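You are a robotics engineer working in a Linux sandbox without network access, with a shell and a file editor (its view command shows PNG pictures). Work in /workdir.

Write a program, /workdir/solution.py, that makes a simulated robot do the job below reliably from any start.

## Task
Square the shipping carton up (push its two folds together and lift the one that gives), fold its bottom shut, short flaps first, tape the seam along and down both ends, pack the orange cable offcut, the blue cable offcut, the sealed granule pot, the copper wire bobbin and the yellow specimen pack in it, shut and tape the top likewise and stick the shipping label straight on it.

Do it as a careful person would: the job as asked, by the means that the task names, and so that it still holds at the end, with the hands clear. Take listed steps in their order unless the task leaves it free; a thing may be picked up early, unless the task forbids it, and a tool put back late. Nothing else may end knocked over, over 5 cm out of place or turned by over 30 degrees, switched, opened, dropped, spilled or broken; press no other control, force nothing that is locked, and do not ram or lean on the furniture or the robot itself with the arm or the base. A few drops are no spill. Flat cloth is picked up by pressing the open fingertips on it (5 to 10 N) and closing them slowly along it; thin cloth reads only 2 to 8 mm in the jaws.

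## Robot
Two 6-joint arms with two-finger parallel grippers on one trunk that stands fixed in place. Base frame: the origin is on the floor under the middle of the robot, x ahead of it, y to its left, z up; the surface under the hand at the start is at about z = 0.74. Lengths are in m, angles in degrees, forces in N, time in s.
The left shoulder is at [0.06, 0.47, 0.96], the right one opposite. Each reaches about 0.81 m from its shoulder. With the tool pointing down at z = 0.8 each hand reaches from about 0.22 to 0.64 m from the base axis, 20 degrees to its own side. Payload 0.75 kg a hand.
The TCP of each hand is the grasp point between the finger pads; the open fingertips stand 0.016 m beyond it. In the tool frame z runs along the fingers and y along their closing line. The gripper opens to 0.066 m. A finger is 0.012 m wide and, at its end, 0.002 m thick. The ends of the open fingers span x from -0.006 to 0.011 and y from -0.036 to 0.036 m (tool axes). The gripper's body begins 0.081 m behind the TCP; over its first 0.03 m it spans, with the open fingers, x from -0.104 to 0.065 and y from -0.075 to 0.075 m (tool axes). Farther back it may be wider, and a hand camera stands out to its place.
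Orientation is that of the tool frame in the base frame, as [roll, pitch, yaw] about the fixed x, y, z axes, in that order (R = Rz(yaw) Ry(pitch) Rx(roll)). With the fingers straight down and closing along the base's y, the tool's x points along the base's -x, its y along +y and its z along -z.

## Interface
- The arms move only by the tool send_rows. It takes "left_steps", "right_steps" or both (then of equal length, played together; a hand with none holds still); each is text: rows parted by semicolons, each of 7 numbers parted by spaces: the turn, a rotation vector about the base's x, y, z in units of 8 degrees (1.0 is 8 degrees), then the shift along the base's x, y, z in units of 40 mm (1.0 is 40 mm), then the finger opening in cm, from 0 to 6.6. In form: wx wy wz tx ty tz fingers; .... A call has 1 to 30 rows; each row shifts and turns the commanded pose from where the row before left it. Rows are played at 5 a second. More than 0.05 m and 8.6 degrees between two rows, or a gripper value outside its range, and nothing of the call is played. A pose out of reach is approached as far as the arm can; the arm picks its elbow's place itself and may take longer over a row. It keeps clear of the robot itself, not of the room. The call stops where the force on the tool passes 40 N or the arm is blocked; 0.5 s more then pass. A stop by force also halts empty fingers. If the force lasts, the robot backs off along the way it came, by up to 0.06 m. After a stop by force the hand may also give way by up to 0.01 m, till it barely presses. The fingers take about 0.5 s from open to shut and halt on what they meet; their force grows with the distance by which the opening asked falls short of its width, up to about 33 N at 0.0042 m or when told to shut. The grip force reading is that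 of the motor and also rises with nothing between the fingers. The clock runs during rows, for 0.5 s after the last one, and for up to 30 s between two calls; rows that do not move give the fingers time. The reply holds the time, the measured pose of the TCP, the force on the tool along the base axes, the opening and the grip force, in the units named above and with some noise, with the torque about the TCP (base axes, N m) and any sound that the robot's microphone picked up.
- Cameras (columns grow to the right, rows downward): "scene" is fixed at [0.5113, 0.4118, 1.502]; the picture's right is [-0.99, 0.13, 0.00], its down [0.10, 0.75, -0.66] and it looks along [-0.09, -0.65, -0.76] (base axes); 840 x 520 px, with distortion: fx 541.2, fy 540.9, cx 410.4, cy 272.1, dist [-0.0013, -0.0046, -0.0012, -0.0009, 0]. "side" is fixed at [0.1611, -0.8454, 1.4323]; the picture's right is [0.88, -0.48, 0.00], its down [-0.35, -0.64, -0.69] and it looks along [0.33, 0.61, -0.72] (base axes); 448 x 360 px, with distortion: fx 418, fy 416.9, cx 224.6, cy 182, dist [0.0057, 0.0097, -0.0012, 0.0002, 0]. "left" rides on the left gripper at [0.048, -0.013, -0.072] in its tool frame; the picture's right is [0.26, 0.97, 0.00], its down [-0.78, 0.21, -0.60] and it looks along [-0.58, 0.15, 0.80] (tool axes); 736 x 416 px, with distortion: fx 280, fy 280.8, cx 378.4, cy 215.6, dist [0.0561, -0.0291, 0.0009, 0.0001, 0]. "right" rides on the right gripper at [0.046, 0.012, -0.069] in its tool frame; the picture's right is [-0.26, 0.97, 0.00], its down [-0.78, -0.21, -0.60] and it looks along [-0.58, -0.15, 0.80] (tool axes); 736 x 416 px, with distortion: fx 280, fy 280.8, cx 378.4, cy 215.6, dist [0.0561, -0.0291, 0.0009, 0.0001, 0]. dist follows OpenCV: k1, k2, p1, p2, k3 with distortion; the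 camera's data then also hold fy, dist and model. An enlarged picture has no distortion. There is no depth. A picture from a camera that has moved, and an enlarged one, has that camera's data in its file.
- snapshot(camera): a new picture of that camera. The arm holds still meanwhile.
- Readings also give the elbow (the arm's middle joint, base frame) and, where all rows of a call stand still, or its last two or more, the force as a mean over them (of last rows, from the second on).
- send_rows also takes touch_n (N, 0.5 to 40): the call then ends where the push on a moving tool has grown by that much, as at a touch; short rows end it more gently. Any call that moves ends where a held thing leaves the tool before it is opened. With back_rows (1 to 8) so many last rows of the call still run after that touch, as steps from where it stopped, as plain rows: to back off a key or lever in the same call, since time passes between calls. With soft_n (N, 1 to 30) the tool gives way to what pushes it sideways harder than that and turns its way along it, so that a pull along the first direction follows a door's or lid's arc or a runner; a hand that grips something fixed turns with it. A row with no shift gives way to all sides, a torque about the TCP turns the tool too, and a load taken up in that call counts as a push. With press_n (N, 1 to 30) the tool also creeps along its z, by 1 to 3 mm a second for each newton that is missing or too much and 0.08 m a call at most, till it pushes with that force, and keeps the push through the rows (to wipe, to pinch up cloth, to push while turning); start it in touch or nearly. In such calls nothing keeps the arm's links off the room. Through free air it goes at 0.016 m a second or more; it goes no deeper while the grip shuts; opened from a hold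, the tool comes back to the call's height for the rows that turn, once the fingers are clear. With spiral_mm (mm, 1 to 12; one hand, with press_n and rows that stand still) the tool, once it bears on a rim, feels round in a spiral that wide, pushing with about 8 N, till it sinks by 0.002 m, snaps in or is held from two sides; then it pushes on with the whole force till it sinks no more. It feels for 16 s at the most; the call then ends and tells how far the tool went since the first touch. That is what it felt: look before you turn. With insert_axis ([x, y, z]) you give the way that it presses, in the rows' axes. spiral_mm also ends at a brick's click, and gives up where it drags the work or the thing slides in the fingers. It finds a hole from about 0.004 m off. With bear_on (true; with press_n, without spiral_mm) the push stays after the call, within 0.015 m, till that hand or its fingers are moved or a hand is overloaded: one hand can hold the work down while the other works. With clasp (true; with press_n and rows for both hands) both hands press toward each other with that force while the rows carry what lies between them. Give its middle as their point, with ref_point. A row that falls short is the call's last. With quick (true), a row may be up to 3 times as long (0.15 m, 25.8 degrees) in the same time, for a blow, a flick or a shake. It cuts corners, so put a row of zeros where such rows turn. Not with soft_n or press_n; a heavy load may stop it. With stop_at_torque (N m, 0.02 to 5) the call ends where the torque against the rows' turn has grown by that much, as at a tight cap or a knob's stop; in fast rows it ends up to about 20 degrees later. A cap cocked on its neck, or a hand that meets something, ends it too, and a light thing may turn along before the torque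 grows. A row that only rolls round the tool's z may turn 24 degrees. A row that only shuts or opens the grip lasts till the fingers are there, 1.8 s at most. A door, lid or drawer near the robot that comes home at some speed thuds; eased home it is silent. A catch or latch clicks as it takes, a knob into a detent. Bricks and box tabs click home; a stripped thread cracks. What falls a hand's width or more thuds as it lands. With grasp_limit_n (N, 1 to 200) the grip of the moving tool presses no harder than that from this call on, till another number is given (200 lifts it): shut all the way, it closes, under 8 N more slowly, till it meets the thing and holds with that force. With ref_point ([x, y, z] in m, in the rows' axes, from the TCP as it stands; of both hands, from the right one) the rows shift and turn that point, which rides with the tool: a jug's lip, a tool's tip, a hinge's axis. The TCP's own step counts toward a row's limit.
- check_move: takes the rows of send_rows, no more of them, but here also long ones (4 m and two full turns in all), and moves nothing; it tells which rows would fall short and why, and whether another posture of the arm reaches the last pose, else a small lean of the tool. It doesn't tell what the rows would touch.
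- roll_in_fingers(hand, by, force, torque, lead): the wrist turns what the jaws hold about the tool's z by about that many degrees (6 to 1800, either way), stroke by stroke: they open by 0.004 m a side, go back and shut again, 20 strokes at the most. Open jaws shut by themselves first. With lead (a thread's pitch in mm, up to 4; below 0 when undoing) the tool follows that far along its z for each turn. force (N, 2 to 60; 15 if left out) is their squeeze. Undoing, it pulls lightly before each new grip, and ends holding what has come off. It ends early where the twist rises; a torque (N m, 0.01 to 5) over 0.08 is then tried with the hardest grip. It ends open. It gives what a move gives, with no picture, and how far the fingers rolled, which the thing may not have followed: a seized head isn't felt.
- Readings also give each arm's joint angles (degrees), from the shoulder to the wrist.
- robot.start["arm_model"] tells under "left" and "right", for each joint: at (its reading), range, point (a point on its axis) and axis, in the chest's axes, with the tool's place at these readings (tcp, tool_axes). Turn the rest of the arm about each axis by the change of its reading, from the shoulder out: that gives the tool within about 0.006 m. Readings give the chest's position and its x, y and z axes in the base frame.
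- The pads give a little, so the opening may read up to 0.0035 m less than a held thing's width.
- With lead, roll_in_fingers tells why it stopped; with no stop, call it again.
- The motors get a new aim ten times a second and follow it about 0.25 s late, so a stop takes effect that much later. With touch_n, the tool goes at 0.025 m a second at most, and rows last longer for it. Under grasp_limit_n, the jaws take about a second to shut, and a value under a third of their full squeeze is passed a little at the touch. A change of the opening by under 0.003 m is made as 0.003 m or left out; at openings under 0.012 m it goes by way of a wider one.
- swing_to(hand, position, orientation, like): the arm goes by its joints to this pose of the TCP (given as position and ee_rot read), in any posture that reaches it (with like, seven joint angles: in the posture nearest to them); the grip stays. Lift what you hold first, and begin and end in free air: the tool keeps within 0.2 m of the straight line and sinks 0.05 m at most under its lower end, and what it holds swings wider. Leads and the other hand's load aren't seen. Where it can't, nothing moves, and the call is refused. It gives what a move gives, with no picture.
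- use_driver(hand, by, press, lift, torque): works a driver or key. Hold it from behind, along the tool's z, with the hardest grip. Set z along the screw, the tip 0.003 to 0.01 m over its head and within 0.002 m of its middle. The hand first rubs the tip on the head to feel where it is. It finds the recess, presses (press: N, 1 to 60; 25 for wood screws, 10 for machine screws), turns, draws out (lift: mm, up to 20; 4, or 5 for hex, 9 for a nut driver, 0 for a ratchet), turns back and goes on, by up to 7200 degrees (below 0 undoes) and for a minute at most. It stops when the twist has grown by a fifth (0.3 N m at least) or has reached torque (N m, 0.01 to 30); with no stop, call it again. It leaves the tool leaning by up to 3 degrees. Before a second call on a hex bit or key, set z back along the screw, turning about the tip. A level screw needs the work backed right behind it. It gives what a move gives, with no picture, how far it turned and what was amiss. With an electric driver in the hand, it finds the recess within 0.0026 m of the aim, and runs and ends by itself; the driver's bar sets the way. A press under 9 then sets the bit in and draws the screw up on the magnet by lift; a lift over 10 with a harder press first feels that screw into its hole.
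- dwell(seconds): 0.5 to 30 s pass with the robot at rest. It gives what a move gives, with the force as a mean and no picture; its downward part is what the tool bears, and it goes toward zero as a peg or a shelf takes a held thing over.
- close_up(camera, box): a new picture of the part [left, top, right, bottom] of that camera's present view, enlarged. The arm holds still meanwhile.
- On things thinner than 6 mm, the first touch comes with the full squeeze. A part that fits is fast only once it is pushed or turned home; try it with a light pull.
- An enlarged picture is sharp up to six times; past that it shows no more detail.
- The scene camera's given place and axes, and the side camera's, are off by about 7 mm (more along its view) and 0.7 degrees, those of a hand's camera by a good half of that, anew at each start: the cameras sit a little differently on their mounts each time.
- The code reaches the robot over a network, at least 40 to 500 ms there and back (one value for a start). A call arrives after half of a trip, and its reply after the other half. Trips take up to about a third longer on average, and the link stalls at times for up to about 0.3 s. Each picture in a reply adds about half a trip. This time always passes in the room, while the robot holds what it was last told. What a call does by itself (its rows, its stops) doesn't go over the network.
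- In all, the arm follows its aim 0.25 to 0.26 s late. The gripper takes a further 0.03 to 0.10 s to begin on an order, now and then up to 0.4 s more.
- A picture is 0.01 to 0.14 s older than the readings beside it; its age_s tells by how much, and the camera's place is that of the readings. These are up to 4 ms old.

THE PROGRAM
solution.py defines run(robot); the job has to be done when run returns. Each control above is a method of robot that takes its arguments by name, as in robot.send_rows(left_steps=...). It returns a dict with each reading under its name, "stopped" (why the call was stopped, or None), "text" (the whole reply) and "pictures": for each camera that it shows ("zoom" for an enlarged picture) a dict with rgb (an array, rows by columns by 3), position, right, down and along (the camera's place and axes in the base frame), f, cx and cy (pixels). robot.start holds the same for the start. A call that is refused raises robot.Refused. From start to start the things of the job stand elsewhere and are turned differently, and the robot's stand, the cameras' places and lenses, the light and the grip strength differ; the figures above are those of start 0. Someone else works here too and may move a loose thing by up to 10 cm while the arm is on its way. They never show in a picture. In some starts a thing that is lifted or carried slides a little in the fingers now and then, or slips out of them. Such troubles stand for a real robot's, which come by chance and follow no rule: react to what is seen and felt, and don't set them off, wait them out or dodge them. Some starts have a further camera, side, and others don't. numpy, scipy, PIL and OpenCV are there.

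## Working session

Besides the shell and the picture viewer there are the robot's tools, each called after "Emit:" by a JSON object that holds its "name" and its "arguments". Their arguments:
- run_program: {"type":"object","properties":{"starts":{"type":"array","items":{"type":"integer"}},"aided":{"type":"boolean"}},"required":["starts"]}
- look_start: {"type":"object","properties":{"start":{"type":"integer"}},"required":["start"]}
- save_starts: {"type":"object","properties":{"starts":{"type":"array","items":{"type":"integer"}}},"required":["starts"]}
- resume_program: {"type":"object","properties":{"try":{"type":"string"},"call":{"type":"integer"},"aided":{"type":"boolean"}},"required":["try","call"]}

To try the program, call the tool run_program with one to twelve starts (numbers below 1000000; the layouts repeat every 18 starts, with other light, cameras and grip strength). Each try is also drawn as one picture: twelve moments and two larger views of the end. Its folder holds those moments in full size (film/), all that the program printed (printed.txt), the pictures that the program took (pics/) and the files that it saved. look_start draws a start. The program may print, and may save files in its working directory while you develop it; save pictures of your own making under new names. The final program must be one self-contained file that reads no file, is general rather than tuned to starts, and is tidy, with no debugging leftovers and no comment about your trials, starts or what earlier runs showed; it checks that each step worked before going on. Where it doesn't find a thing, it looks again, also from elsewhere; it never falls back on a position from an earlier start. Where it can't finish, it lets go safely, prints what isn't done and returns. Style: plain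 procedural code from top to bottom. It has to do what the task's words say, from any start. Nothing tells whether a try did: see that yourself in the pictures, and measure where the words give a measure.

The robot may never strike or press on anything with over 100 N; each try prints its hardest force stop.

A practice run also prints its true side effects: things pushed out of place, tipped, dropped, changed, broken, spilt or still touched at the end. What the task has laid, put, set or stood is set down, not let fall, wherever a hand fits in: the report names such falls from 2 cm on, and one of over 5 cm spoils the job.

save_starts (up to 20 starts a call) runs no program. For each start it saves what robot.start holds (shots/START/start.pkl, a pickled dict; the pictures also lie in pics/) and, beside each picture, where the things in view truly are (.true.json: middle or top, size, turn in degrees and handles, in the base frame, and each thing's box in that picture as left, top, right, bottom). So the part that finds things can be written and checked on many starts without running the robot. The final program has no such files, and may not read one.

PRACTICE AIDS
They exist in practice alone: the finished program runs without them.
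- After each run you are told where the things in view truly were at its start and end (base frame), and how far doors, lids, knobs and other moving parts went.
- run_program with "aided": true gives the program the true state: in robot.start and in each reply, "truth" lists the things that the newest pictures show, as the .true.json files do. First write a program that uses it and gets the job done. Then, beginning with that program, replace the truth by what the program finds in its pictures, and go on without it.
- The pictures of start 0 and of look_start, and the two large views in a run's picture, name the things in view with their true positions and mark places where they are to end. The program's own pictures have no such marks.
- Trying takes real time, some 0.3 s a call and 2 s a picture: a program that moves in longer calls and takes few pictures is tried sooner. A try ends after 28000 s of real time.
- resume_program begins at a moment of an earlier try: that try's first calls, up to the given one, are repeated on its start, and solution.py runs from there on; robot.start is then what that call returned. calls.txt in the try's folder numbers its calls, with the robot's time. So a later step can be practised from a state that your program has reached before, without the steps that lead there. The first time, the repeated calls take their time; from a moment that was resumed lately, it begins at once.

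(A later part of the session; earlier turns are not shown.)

```bash
cd /workdir; ls; wc -l src/*.py dev/*.py; cat src/a_motion.py
```

```text
__pycache__
b.sh
dev
lib.py
mk.py
pics
runs
shots
solution.py
src
start0
   255 src/a_motion.py
   181 src/b_vision.py
   216 src/c_things.py
   106 src/d_room.py
   102 src/dev.py
    77 src/e_survey.py
   188 src/f_items.py
   106 src/g_carton.py
   198 src/h_square.py
    46 src/i_flaps.py
    55 src/j_tape.py
   217 dev/a_motion_v1.py
    46 dev/cal1.py
    29 dev/cal2.py
    28 dev/cal3.py
   130 dev/core0.py
    19 dev/d1.py
    34 dev/design.py
    25 dev/e1.py
    23 dev/e10.py
    25 dev/e11.py
    15 dev/e12.py
    13 dev/e13.py
    21 dev/e14.py
    23 dev/e15.py
    18 dev/e16.py
    14 dev/e17.py
    21 dev/e18.py
    17 dev/e19.py
    16 dev/e2.py
    13 dev/e20.py
    16 dev/e21.py
    12 dev/e22.py
    21 dev/e23.py
    17 dev/e24.py
    26 dev/e25.py
    10 dev/e26.py
    10 dev/e27.py
    16 dev/e28.py
    11 dev/e29.py
    20 dev/e3.py
     8 dev/e30.py
    10 dev/e31.py
    12 dev/e32.py
    21 dev/e33.py
    24 dev/e34.py
    18 dev/e4.py
    19 dev/e5.py
    18 dev/e6.py
    20 dev/e7.py
    16 dev/e8.py
    10 dev/e9.py
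     6 dev/ed.py
     9 dev/fl0.py
    26 dev/gun0.py
    23 dev/gun1.py
    12 dev/gun2.py
    31 dev/kin.py
    21 dev/layouts.py
     8 dev/s1.py
    12 dev/t_bob.py
    17 dev/t_box.py
    16 dev/t_find.py
    14 dev/t_lay.py
    15 dev/t_plan.py
    10 dev/t_tag.py
    11 dev/tr.py
    36 dev/vt.py
    14 dev/w0.py
    10 dev/x_hand.py
  2903 total
import re
from itertools import islice, product

import cv2
import numpy as np
from scipy.spatial import cKDTree
from scipy.spatial.transform import Rotation

A = np.array
X, Y, Z = np.eye(3)
DOWN = np.diag([-1.0, 1.0, -1.0])
TABLE = 0.74
HANDS = ("left", "right")
SHOULDER = {"left": A([0.06, 0.47, 0.96]), "right": A([0.06, -0.47, 0.96])}
UPPER_ARM, UPPER_ARM_OFFSET, FOREARM, WRIST = 0.3058, 11.22, 0.300, 0.1997
FOLDED, STRETCH = 0.16, 0.598
FRICTION_BAND = A([0.22, 0.82, 0.48, 0.26, 0.28, 0.26])
TIP = 0.016
OPEN = 0.066

S = {}  # the robot, its last reply, the commanded poses and openings, and what is known of the scene


class Failed(Exception):
    """A step could not be done."""


# ---------------------------------------------------------------- geometry

def unit(v):
    return A(v, float) / np.linalg.norm(v)


def rot(axis, deg):
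    return Rotation.from_rotvec(unit(axis) * np.radians(deg)).as_matrix()


def turned(degs):
    return Rotation.from_rotvec(np.radians(degs)).as_matrix()


def heading(deg):
    return rot(Z, deg)[:, 0]


def azimuth(v):
    return np.degrees(np.arctan2(v[1], v[0]))


def wrap(deg, period=360):
    return (deg + period / 2) % period - period / 2


def sin(deg):
    return np.sin(np.radians(deg))


def cos(deg):
    return np.cos(np.radians(deg))


def at_height(p, z):
    return A([p[0], p[1], z])


def turn_between(R1, R2):
    return np.degrees(Rotation.from_matrix(R2 @ R1.T).as_rotvec())


def tool(az, tilt=0, roll=0):
    """Fingers down, swung by tilt toward the azimuth az, then rolled about themselves."""
    return rot(Z, az) @ rot(Y, -tilt) @ DOWN @ rot(Z, roll)


def tip_at(p, R, gap=None):
    """The waypoint that puts the middle of the fingertips at p."""
    return A(p, float) - TIP * R[:, 2], R, gap


def joints_for(hand, p, R):
    """The six joint angles for a TCP pose, and the distance from shoulder to wrist."""
    d = A(p) - WRIST * R[:, 2] - SHOULDER[hand]
    span = np.linalg.norm(d)
    s = min(span, UPPER_ARM + FOREARM - 1e-6)
    rise = np.degrees(np.arctan2(d[2], np.hypot(d[0], d[1])))
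    up = rise + np.degrees(np.arccos(np.clip((UPPER_ARM ** 2 + s * s - FOREARM ** 2) / (2 * UPPER_ARM * s), -1, 1)))
    pitch = -np.degrees(np.arctan2(s * sin(rise) - UPPER_ARM * sin(up), s * cos(rise) - UPPER_ARM * cos(up)))
    q1, q2 = azimuth(d), 90 - up - UPPER_ARM_OFFSET
    wrist = (rot(Z, q1) @ rot(Y, pitch)).T @ R @ tool(0, 90).T
    return A([q1, q2, pitch - q2 + 90, *Rotation.from_matrix(wrist).as_euler("XYX", degrees=True)]), span


def pose_for(hand, q):
    """The TCP pose at six joint angles."""
    fore = rot(Z, q[0]) @ rot(Y, q[1] + q[2] - 90)
    R = fore @ Rotation.from_euler("XYX", q[3:], degrees=True).as_matrix() @ tool(0, 90)
    upper = rot(Z, q[0]) @ rot(Y, q[1] + UPPER_ARM_OFFSET) @ Z
    return SHOULDER[hand] + UPPER_ARM * upper + FOREARM * fore[:, 0] + WRIST * R[:, 2], R


def leeway(hand, p, R):
    """How far a pose lies within the arm's range; a degree of a joint counts as 2 mm."""
    q, span = joints_for(hand, p, R)
    return min(STRETCH - span, span - FOLDED, min(70 - q[1], 172 - abs(q[3]), q[4] - 4, 126 - q[4], 172 - abs(q[5])) / 500)


def reaches(hand, p, R):
    return leeway(hand, p, R) > 0.015


# ---------------------------------------------------------------- motion

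def bent(hand, p, R, joints, shift):
    """A TCP pose after each joint has turned on a little and the arm's foot has shifted."""
    q = joints_for(hand, p, R)[0]
    (p0, R0), (p1, R1) = pose_for(hand, q), pose_for(hand, q + joints)
    return p + p1 - p0 + shift, R1 @ R0.T @ R


def reading(hand):
    reply = S["reply"]
    return A(reply[hand + "_position"]), Rotation.from_euler("xyz", reply[hand + "_ee_rot"], degrees=True).as_matrix()


def pose(hand):
    """The true TCP pose: the reading, put right by the arm's calibration."""
    return bent(hand, *reading(hand), S["error"][hand][:6], S["error"][hand][6:9])


def fingertips(hand):
    p, R = pose(hand)
    return p + TIP * R[:, 2]


def opening(hand):
    return S["reply"][hand + "_finger_gap"]


def shifted(hand, d, R=None, gap=None):
    """The waypoint that lies d from the pose aimed at."""
    return S["aim"][hand][0] + A(d, float), R, gap


def lead(hand, before, p, R, slack):
    """The command that brings the tool to (p, R): friction keeps each joint behind its command, so it is led by that much."""
    q = joints_for(hand, p, R)[0]
    band = FRICTION_BAND * [1, np.linalg.norm((p - WRIST * R[:, 2] - SHOULDER[hand])[:2]) / 0.35, 1, 1, 1, 1]
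    slack = np.clip(slack + 8 * wrap(q - joints_for(hand, *before)[0]), -band, band)
    return bent(hand, p, R, slack - S["error"][hand][:6], -S["error"][hand][6:9]), slack


def rebase(hand):
    """In free air the tool is where it reads: go on from there."""
    S["aim"][hand] = pose(hand)
    S["command"][hand] = lead(hand, pose(hand), *pose(hand), S["slack"][hand])[0]


def in_steps(ways, step, turn, hold):
    """Cut waypoints (position, orientation, opening; None keeps one) into steps of one row each."""
    steps = {h: [(*S["aim"][h], S["gap"][h])] for h in ways}
    for i in range(max(map(len, ways.values()))):
        legs = {}
        for h, way in ways.items():
            now, point = steps[h][-1], [*way[min(i, len(way) - 1)], None, None]
            p, R, gap = [now[k] if point[k] is None else point[k] for k in range(3)]
            legs[h] = now, A(p) - now[0], turn_between(now[1], R), gap
        n = max(1, *(int(np.ceil(max(np.linalg.norm(d) / step, np.linalg.norm(w) / turn) - 1e-6)) for _, d, w, _ in legs.values()))
        for h, (now, d, w, gap) in legs.items():
            steps[h] += [(now[0] + d * k / n, turned(w * k / n) @ now[1], gap) for k in range(1, n + 1)]
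    return {h: way[1:] + way[-1:] * hold for h, way in steps.items()}


def rows_for(hand, steps):
    """The rows for these steps, and the aim, command, slack and opening after each."""
    aim, command, slack = S["aim"][hand], S["command"][hand], S["slack"][hand]
    rows, states = [], []
    for p, R, gap in steps:
        wanted, slack = lead(hand, aim, p, R, slack)
        d, w = wanted[0] - command[0], turn_between(command[1], wanted[1])
        d, w = d / max(1, np.linalg.norm(d) / 0.049), w / max(1, np.linalg.norm(w) / 8.5)
        aim, command = (p, R), (command[0] + d, turned(w) @ command[1])
        rows.append(A([*(w / 8), *(d / 0.04), min(6.6, gap * 100)]))
        states.append((aim, command, slack, gap))
    return rows, states


def go(step=0.04, turn=8, hold=0, left=None, right=None, **options):
    """Play waypoints for one hand or both. Gives None, or why the move ended early."""
    steps = in_steps({h: way for h, way in zip(HANDS, (left, right)) if way}, step, turn, hold)
    for first in range(0, len(next(iter(steps.values()))), 30):
        plan = {h: rows_for(h, steps[h][first:first + 30]) for h in steps}
        text = {h + "_steps": ";".join(" ".join("%.5f" % v for v in row) for row in plan[h][0]) for h in plan}
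        reply = S["reply"] = S["robot"].send_rows(**text, **options)
        S["heard"] += " ".join(re.findall(r"heard: (.*)", reply["text"]))
        short = re.search(r"(left|right) hand out of reach[^\n]*", reply["text"])
        why = reply["stopped"] or (short and short.group(0))
        row = why and re.search(r"row (\d+)", why)
        for h, (rows, states) in plan.items():
            last = min(int(row.group(1)), len(rows)) - 1 if row else -1
            aim, command, slack, S["gap"][h] = states[last]
            if why and "row's line" in why:
                way = rows[last][3:6] / max(1e-9, np.linalg.norm(rows[last][3:6]))
                aim, command = [(p + way * ((now(h)[0] - p) @ way), R) for (p, R), now in ((aim, pose), (command, reading))]
            elif reply["stopped"] or (short and short.group(1) == h):
                aim, command, slack = pose(h), reading(h), np.zeros(6)
            S["aim"][h], S["command"][h], S["slack"][h] = aim, command, slack
        if why:
            return why
    return None


def move(hand, *way, **options):
    return go(**{hand: list(way)}, **options)


def grip(hand, gap, hold=3, **options):
    return move(hand, (None, None, gap), hold=hold, **options)


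def wait(seconds):
    S["reply"] = S["robot"].dwell(seconds=seconds)


def touch(hand, d, force=8):
    """Move by d until the fingers meet something; true if they did. The joints' friction is taken up first, lest it pass for a touch."""
    end = shifted(hand, d)
    return bool(move(hand, shifted(hand, unit(d) * 0.006), step=0.003) or move(hand, end, step=0.004, touch_n=force))


def settle(within=0.003, **goals):
    """In free air, bring one hand or both exactly to a waypoint."""
    for _ in range(3):
        for h in goals:
            rebase(h)
        off = {h: [goal] for h, goal in goals.items() if np.linalg.norm(goal[0] - pose(h)[0]) > within
               or (len(goal) > 1 and np.linalg.norm(turn_between(pose(h)[1], goal[1])) > 1.5)}
        if not off or go(step=0.01, turn=3, **off):
            return


def arc(hand, start, p, R, gap=None):
    """Waypoints through free air: the wrist joints turn evenly while the TCP goes in a straight line."""
    q0, q1 = joints_for(hand, *start[:2])[0], joints_for(hand, p, R)[0]
    way = []
    for k in np.linspace(0, 1, int(max(np.abs(q1 - q0).max() / 8, np.linalg.norm(p - start[0]) / 0.04)) + 2)[1:]:
        by_joints, facing = pose_for(hand, q0 + (q1 - q0) * k)
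        straight = start[0] + (A(p) - start[0]) * k
        way.append((straight if leeway(hand, straight, facing) > -0.008 and joints_for(hand, straight, facing)[1] < STRETCH else by_joints, facing, gap))
    return way


def begin(robot):
    S.update(robot=robot, reply=robot.start, heard="", error={h: np.zeros(15) for h in HANDS}, grey={}, fingers={}, eye={}, at={}, clouds={}, load={}, packed=[])
    S["aim"], S["command"] = {h: pose(h) for h in HANDS}, {h: reading(h) for h in HANDS}
    S["slack"], S["gap"] = {h: np.zeros(6) for h in HANDS}, {h: opening(h) for h in HANDS}
```

```bash
cd /workdir; cat src/g_carton.py src/h_square.py
```

```text
# ---------------------------------------------------------------- the carton

HALF_LENGTH, HALF_WIDTH, HALF_HEIGHT, FLAP = 0.1235, 0.0885, 0.0505, 0.085
MIDDLE = {"lying": TABLE + HALF_WIDTH, "bottom up": TABLE + 0.136, "upright": TABLE + 0.0555}
# S["box"] holds x, y, the azimuth of its length, how far its walls are out of square, and how far its upper flaps are folded in:
# the short ones ahead and behind, the long ones on the left and on the right


def carton_parts(box, stance):
    """The corners of the carton's body and of its flaps."""
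    x, y, az, skew = box[:4]
    along, across = X * HALF_LENGTH, heading(90 + skew) * HALF_WIDTH
    parts = [A([a * along + b * across + c * Z * HALF_HEIGHT for a, b, c in product((1, -1), repeat=3)])]
    for up, angles in ((Z, box[4:]), (-Z, [0] * 4 * (stance != "upright"))):
        for (out, side), angle in zip(((along, across), (-along, across), (across, along), (-across, along)), angles):
            tip = FLAP * (up * cos(angle) - unit(out) * sin(angle))
            parts.append(A([out + up * (HALF_HEIGHT + 0.002 * sin(angle)) + k * tip + j * (side - 0.003 * unit(side)) for k in (0, 1) for j in (1, -1)]))
    return [frame(x, y, az, MIDDLE[stance])(part @ rot(X, 90 * (stance == "lying")).T) for part in parts]


def note_carton(box, stance=None):
    S["box"], S["stance"] = A(box, float), stance or S["stance"]
    body, *flaps = carton_parts(S["box"], S["stance"])
    faces = [body[[0, 1, 2, 3]], body[[4, 5, 6, 7]], body[[0, 1, 4, 5]], body[[2, 3, 6, 7]], *flaps]
    S["clouds"]["carton"] = np.concatenate([np.linspace(np.linspace(a, b, 16), np.linspace(c, d, 16), 16).reshape(-1, 3) for a, b, c, d in faces])
    S["clouds"].pop("flat", None)


def carton_axes():
    """The carton's middle on the floor, its azimuth, and the directions along it and across it."""
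    x, y, az = S["box"][:3]
    return A([x, y, 0]), az, heading(az), heading(az + 90)


def best_fit(views, shape, guess, spread):
    """Fit a shape near a guess and, unless its outline agrees well, from other places up to 0.1 m off. None if none agrees."""
    best = (0.55, None)
    for dx, dy in sorted(product((0, 0.07, -0.07), repeat=2), key=np.linalg.norm):
        x, _, agree = fit(views, shape, guess + np.r_[dx, dy, np.zeros(len(guess) - 2)], spread, (36, 24, 16, 10, 6, 4, 3))
        best = max(best, (agree[:, 0].sum() / max(60, agree[:, 1].sum()), x), key=lambda tried: tried[0])
        if best[0] > 0.75:
            break
    S["agreement"] = best[0]
    return best[1]


def see_carton(hands=HANDS, loose=15):
    """Look at the carton and note its pose and how its flaps stand; they may be as many degrees from their noted angles as loose says."""
    for turn, slope in ((0, 50), (25, 60), (-25, 40)):
        travel(**{h: vantage(h, S["clouds"]["carton"], {"left": -75, "right": 80}[h] + turn, slope) for h in hands})
        box = best_fit([look(h) for h in hands], lambda x: [("card", carton_parts(x, S["stance"]))], S["box"], [0.03, 0.03, 10, 6] + [loose] * 4)
        if box is not None:
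            return note_carton(box)
    raise Failed("the carton was not found")


def see_flat():
    for turn, slope in ((0, 62), (25, 50), (-25, 70)):
        views = [look_from("right", *vantage("right", S["clouds"]["flat"], 20 + turn, slope))]
        flat = best_fit(views, flat_shape, S["at"]["flat"], (0.03, 0.03, 10))
        if flat is not None:
            return note("flat", flat)
    raise Failed("the flat carton was not found")


# ---------------------------------------------------------------- holding it between both hands

STEEP_TILT, LOW_TILT, SPLAY = 40, 80, 30
OFF_MIDDLE = 0.023  # how far from the middle of its walls' height the carton is clasped to be turned over
SQUEEZE, LAG = 0.006, 0.01  # how far into its wall each hand is sent at first; how far the two together are to stay behind that


def clasp_on(point, az, tilt, spin, clear=-SQUEEZE):
    """Waypoints that put the open fingertips of both hands at the carton's end walls, on either side of a point."""
    poses = {}
    for hand, inward, R in (("left", heading(az), tool(az, tilt, -spin)), ("right", -heading(az), tool(az + 180, tilt, spin))):
        poses[hand] = tip_at(point - inward * (HALF_LENGTH + clear), R, OPEN)
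    return poses


def together(poses, **options):
    """Play a list of waypoints for both hands."""
    return go(**{h: [both[h] for both in poses] for h in HANDS}, **options)


def carry(keys):
    """Clasp the carton at the first of some poses, each given as for clasp_on, carry it through the others and let go."""
    if travel(**clasp_on(*keys[0], 0.022)):
        raise Failed("the hands could not get to the carton's ends")
    settle(**clasp_on(*keys[0], 0.022))
    squeeze = SQUEEZE
    together([clasp_on(*keys[0])], step=0.005, hold=1)
    legs = [np.linspace(a, b, int(np.abs((b - a) / [0.012, 0.012, 0.012, 3, 4, 6]).max()) + 2) for a, b in zip(*[[np.r_[key] for key in keys[k:]] for k in (0, 1)])]
    for way in [part for leg in legs for part in np.array_split(leg[1:], len(leg) // 9 + 1)]:
        lag = sum(sign * (S["aim"][h][0] - pose(h)[0]) @ heading(way[0][3]) for h, sign in zip(HANDS, (1, -1)))
        squeeze = np.clip(squeeze + (LAG - lag) / 2.5, 0.003, 0.012)
        if together([clasp_on(k[:3], *k[3:], -squeeze) for k in way]):
            drop = min(fingertips(h)[2] for h in HANDS) - keys[-1][0][2]
            go(**{h: [shifted(h, -Z * drop)] for h in HANDS}, step=0.008)
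            break
    apart_by = unit(at_height(fingertips("left") - fingertips("right"), 0)) * 0.03
    go(left=[shifted("left", apart_by)], right=[shifted("right", -apart_by)], step=0.006)
    for h in HANDS:
        rebase(h)


# ---------------------------------------------------------------- squaring the carton up

FOLD, SHORT_WALL = 0.2055, 0.17  # from the flat carton's middle to its folds; from a fold to the next crease
GYRATION = 0.125  # of the flat carton, on the table
LYING_CLASP, FLIP_HEIGHT = TABLE + 0.13, TABLE + 0.23


def knife(p, az, tilt, gap, finger=1):
    """The waypoint with one finger above the other and the lower one's tip at p, or with finger -1 the upper one's."""
    R = max((tool(az, tilt, roll) for roll in (90, -90)), key=lambda R: -R[0, 0])
    return tip_at(p + R[:, 1] * np.sign(R[2, 1]) * finger * (gap / 2 + 0.001), R, gap)


def at_folds(flat, clear, z):
    """Waypoints that put the shut left hand at the left fold, and the slightly open right hand at the right one."""
    middle, reach = at_height(flat, z), heading(flat[2]) * (FOLD + clear)
    return {"left": knife(middle - reach, flat[2], 40, 0), "right": knife(middle + reach, flat[2] + 180, 35, 0.013)}


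def tube_of(flat, skew=0):
    """The carton that a flat one opens into."""
    return np.r_[flat[:2] - heading(flat[2])[:2] * (0.085 + HALF_WIDTH * sin(skew)), flat[2], skew, 0, 0, 0, 0]


def squaring_place():
    """The place for the flat carton that leaves most room for opening it and turning it over."""
    cloud = obstacles("flat", *ITEMS)
    tree = cKDTree(cloud)

    def worth(flat):
        point = at_height(tube_of(flat), LYING_CLASP)
        poses = [*at_folds(flat, 0.015, TABLE + 0.02).items(), *clasp_on(point, flat[2], 90, 90, 0.025).items(),
                 *clasp_on(at_height(point, FLIP_HEIGHT), flat[2], 90, 180).items()]
        swept = np.concatenate([frame(*flat)(flat_rim), frame(*flat)(leaning)])
        least = min(tree.query(swept)[0].min(), flat[0] - S["edge"] - 0.035, margin(poses, cloud), 0.025)
        return least - 0.03 * np.linalg.norm((flat - [0.35, -0.3, -90]) * [1, 1, 0.004])

    flat_rim = filled(FLAT, 0.03)
    leaning = A([(-FOLD - k * lean, t, k) for t in np.linspace(-0.137, 0.137, 10) for k in np.arange(0, 0.13, 0.02) for lean in (0, 0.5, 1)])
    return max(map(A, product(np.arange(0.32, 0.43, 0.015), np.arange(-0.36, -0.14, 0.02), (-96, -90, -84))), key=worth)


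def drag_plan(flat, goal):
    """Where on the flat carton to press, in which orientation, and to which pose to draw it next.

    Drawn at a point beside the line of its middle it turns; a turn may so need a longer way than the goal asks for."""
    cloud = obstacles("flat", "platform")
    for share, turn, extra, ahead in product((1, 0.7, 0.4), (1, 0.5, 0), (0, 0.03, -0.03, 0.06, -0.06, 0.1), (0.03, 0, 0.07, -0.03)):
        step = (goal - flat) * [share, share, turn] + Y * extra
        way = np.linalg.norm(step[:2]) + 1e-6
        spot = A([ahead, -GYRATION ** 2 * np.radians(step[2]) / way, 0.011]) @ rot(Z, azimuth(step) - flat[2] - step[2] / 2).T
        if (np.abs(spot[:2]) < (0.15, 0.09)).all() and apart(frame(*flat + step)(filled(FLAT, 0.02)), cloud) > 0.01:
            R = press_on("right", "flat", OPEN, [frame(*at)(spot) for at in (flat, flat + step)])
            if R is not None:
                return spot, R, flat + step
    raise Failed("there is no room to draw the flat carton")


def drag_flat(goal):
    """Slide the flat carton to its place under the fingertips."""
    for tries in range(8):
        see_flat()
        flat = S["at"]["flat"]
        if np.linalg.norm((flat - goal) * [1, 1, 0.0025]) < 0.012 + 0.002 * tries:
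            return
        spot, R, target = drag_plan(flat, goal)
        way = [tip_at(frame(*at)(spot) - Z * 7 * give("right", frame(*at)(spot)), rot(Z, at[2] - (flat[2] + target[2]) / 2) @ R, OPEN) for at in (flat, target)]
        travel(right=(at_height(way[0][0], TABLE + 0.055), *way[0][1:]))
        move("right", *way, step=0.008, turn=2); print('  spot',f3(spot),'to',f3(target[:2]),'%d'%target[2])
        move("right", shifted("right", at_height(S["aim"]["right"][0] - pose("right")[0], 0)), step=0.004)
        move("right", shifted("right", Z * 0.06), step=0.02)
        note("flat", target)
    raise Failed("the flat carton could not be drawn to where both hands reach it")


def open_flat():
    """Push the folds together and lift the right one, over and past the upright, since the creases spring back."""
    flat = S["at"]["flat"]
    e = heading(flat[2])
    travel(**at_folds(flat, 0.015, TABLE + 0.025))
    settle(**at_folds(flat, 0.015, TABLE + 0.025))
    together([at_folds(flat, 0.015, TABLE - 0.002)], step=0.006)
    go(left=[shifted("left", e * 0.017 - Z * 0.002)], right=[shifted("right", -e * 0.019)], step=0.004)
    show('push')
    start, hinge = pose("right")[0], at_height(flat, TABLE + 0.007) + e * (FOLD - SHORT_WALL - 0.004)

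    def swing(w):
        return e * cos(w) + Z * sin(w)

    def on_top(first, last, gap=0.032):
        """The upper fingertip presses on the top wall, so that the carton cannot slide away; the lower finger lies behind the fold."""
        return [knife(hinge + SHORT_WALL * swing(w) - 0.03 * e - 0.006 * Z, flat[2] + 180, np.interp(w, (80, 130), (35, 12)), gap, -1)
                for w in np.linspace(first, last, int(abs(last - first) / 2) + 1)]

    lifting = [(start + SHORT_WALL * (swing(w) - swing(2)) - 0.006 * swing(w),) for w in range(4, 83, 2)]
    move("right", *lifting)
    wait(4); show(82,'right')
    move("right", *lifting[:12:-1])
    p, R, gap = on_top(23, 23, 0.05)[0]
    move("right", shifted("right", e * 0.05 + Z * 0.01), shifted("right", e * 0.05 + Z * 0.07), (p + Z * 0.07, R, gap), step=0.015)
    move("right", (p,), step=0.008); show('caught','right')
    move("right", *on_top(23, 23) * 2, *on_top(23, 80)); show(80,'right')
    move("left", shifted("left", -e * 0.06 + Z * 0.03), shifted("left", -e * 0.14 + Z * 0.1), step=0.025)
    move("right", *on_top(80, 136)); show(136,'right')
    wait(25)
    move("right", *on_top(136, 90)); show(90,'right')
    move("right", shifted("right", Z * 0.04 + e * 0.03), step=0.006)
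    note_carton(tube_of(flat), "lying")
    see_carton(loose=2)


# ---------------------------------------------------------------- turning it over and moving it

def work_place():
    return A([np.clip(S["edge"] + 0.115, 0.35, 0.385), -0.17, -47])


def standing_place(y, keys):
    """A place near y for the carton to stand squarely before the robot, with room for the hands at the clasps that keys gives for it."""
    cloud = obstacles("carton", *ITEMS)

    def worth(place):
        body = filled(carton_parts(np.r_[place, np.zeros(5)], "upright")[0], 0.03)
        hands = margin([pair for key in keys(place) for pair in clasp_on(*key, 0.015).items()], cloud)
        return min(hands, apart(body, cloud), place[0] - S["edge"] - 0.06, 0.025) - 0.05 * np.linalg.norm(place[:2] - [work_place()[0], y])

    return max((A([x, y + dy, -90]) for x in np.arange(0.3, 0.4, 0.015) for dy in np.arange(-0.08, 0.11, 0.02)), key=worth)


def stand_bottom_up():
    """Clasp the lying carton and turn its bottom flaps up."""
    centre, az, e, n = carton_axes()
    rise = LYING_CLASP - MIDDLE["lying"]

    def standing(place):
        return [(at_height(place, z) + X * rise, -90, 90, 180) for z in (FLIP_HEIGHT, MIDDLE["bottom up"] + OFF_MIDDLE - 0.002)]

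    place, point = standing_place(-0.17, standing), at_height(centre, LYING_CLASP) - e * rise * sin(S["box"][3]) - n * OFF_MIDDLE
    carry([(point, az, 90, 90), *((at_height(point, FLIP_HEIGHT), az, 90, spin) for spin in (90, 180)), *standing(place)])
    note_carton(np.r_[place, S["box"][3], 0, 0, 0, 0], "bottom up")
    see_carton(loose=3)


def flap_grips(box, splay, gap, lift=0):
    """Waypoints that put both hands' fingers astride the upper short flaps, with these bent outward by splay."""
    grips = {}
    for hand, side in (("left", -1), ("right", 1)):
        out = side * heading(box[2] + box[3])
        hinge = at_height(box, carton_top() - 0.006 + lift) + side * heading(box[2]) * (HALF_LENGTH - 0.002)
        R = max((tool(azimuth(-out), SPLAY, roll) for roll in (90, -90)), key=lambda R: -R[0, 0])
        grips[hand] = tip_at(hinge + 0.06 * (Z * cos(splay[hand]) + out * sin(splay[hand])), R, gap)
    return grips


def carry_to(place):
    """Lift the standing carton by its short flaps and set it down at another place, with its walls square."""
    for _ in range(4):
        box, goal, splayed = S["box"][:4], np.r_[place, 0], {h: SPLAY for h in HANDS}
        now = {"left": -S["box"][5], "right": -S["box"][4]}
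        travel(**flap_grips(box, now, OPEN, 0.05))
        settle(**flap_grips(box, now, OPEN, 0.05))
        together([flap_grips(box, now, OPEN), flap_grips(box, splayed, 0.04), flap_grips(box, splayed, 0)], step=0.008, hold=4)
        print('  gaps',*['%.1f'%(opening(h)*1e3) for h in HANDS])
        way = [flap_grips(box + (goal - box) * k, splayed, 0, 0.02) for k in np.linspace(0, 1, 9)]
        together([*way, flap_grips(goal, splayed, 0, -0.001)], step=0.008, turn=3, hold=1)
        together([flap_grips(goal, splayed, 0.06)] * 3 + [flap_grips(goal, splayed, 0.06, 0.06)], step=0.015)
        note_carton(np.r_[goal, -SPLAY / 2, -SPLAY / 2, S["box"][6:]])
        see_carton(loose=10)
        if np.linalg.norm((S["box"][:4] - goal) * [1, 1, 0.003, 0.004]) < 0.022:
            return
    raise Failed("the carton could not be put in place")


def stand_upright():
    """Slide the carton round until it stands squarely before the robot, clasp it and turn its taped bottom down."""
    def turning(place):
        high, start, end = [at_height(place, z) for z in (FLIP_HEIGHT - 0.01, MIDDLE["bottom up"] - OFF_MIDDLE, MIDDLE["upright"] + OFF_MIDDLE - 0.002)]
        return [(start, place[2], LOW_TILT, 180), (high, place[2], 90, 180), (high, place[2], 90, 0), (end, place[2], LOW_TILT, 0)]

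    place = standing_place(-0.22, turning)
    clear_table(place[1] + 0.31)
    for _ in range(4):
        if np.linalg.norm((S["box"][:3] - place) * [1, 1, 0.003]) < 0.022:
            break
        # the fingertips' edges hardly grip, so the carton is only pushed lengthwise and turned on the spot
        box, e = S["box"][:3], carton_axes()[2]
        if abs(e[0]) < 0.3 and abs(place[0] - box[0]) > 0.015:
            e = heading(-60)
        turning_point = at_height(box, 0) + e * np.clip((place[0] - box[0]) / max(e[0], 0.3), -0.05, 0.05) * (e[0] > 0.3)
        stops = [(box, box[2]), (box, azimuth(e)), (turning_point, azimuth(e)), (turning_point, -90), ((turning_point[0], place[1]), -90)]
        carry([(at_height(at, MIDDLE["bottom up"]), az, STEEP_TILT, 0) for at, az in stops])
        note_carton(np.r_[place, S["box"][3:]])
        see_carton(loose=3)
    carry(turning(S["box"][:3]))
    note_carton(np.r_[S["box"][:3], -S["box"][3], 0, 0, 0, 0], "upright")
    see_carton(loose=5)
```

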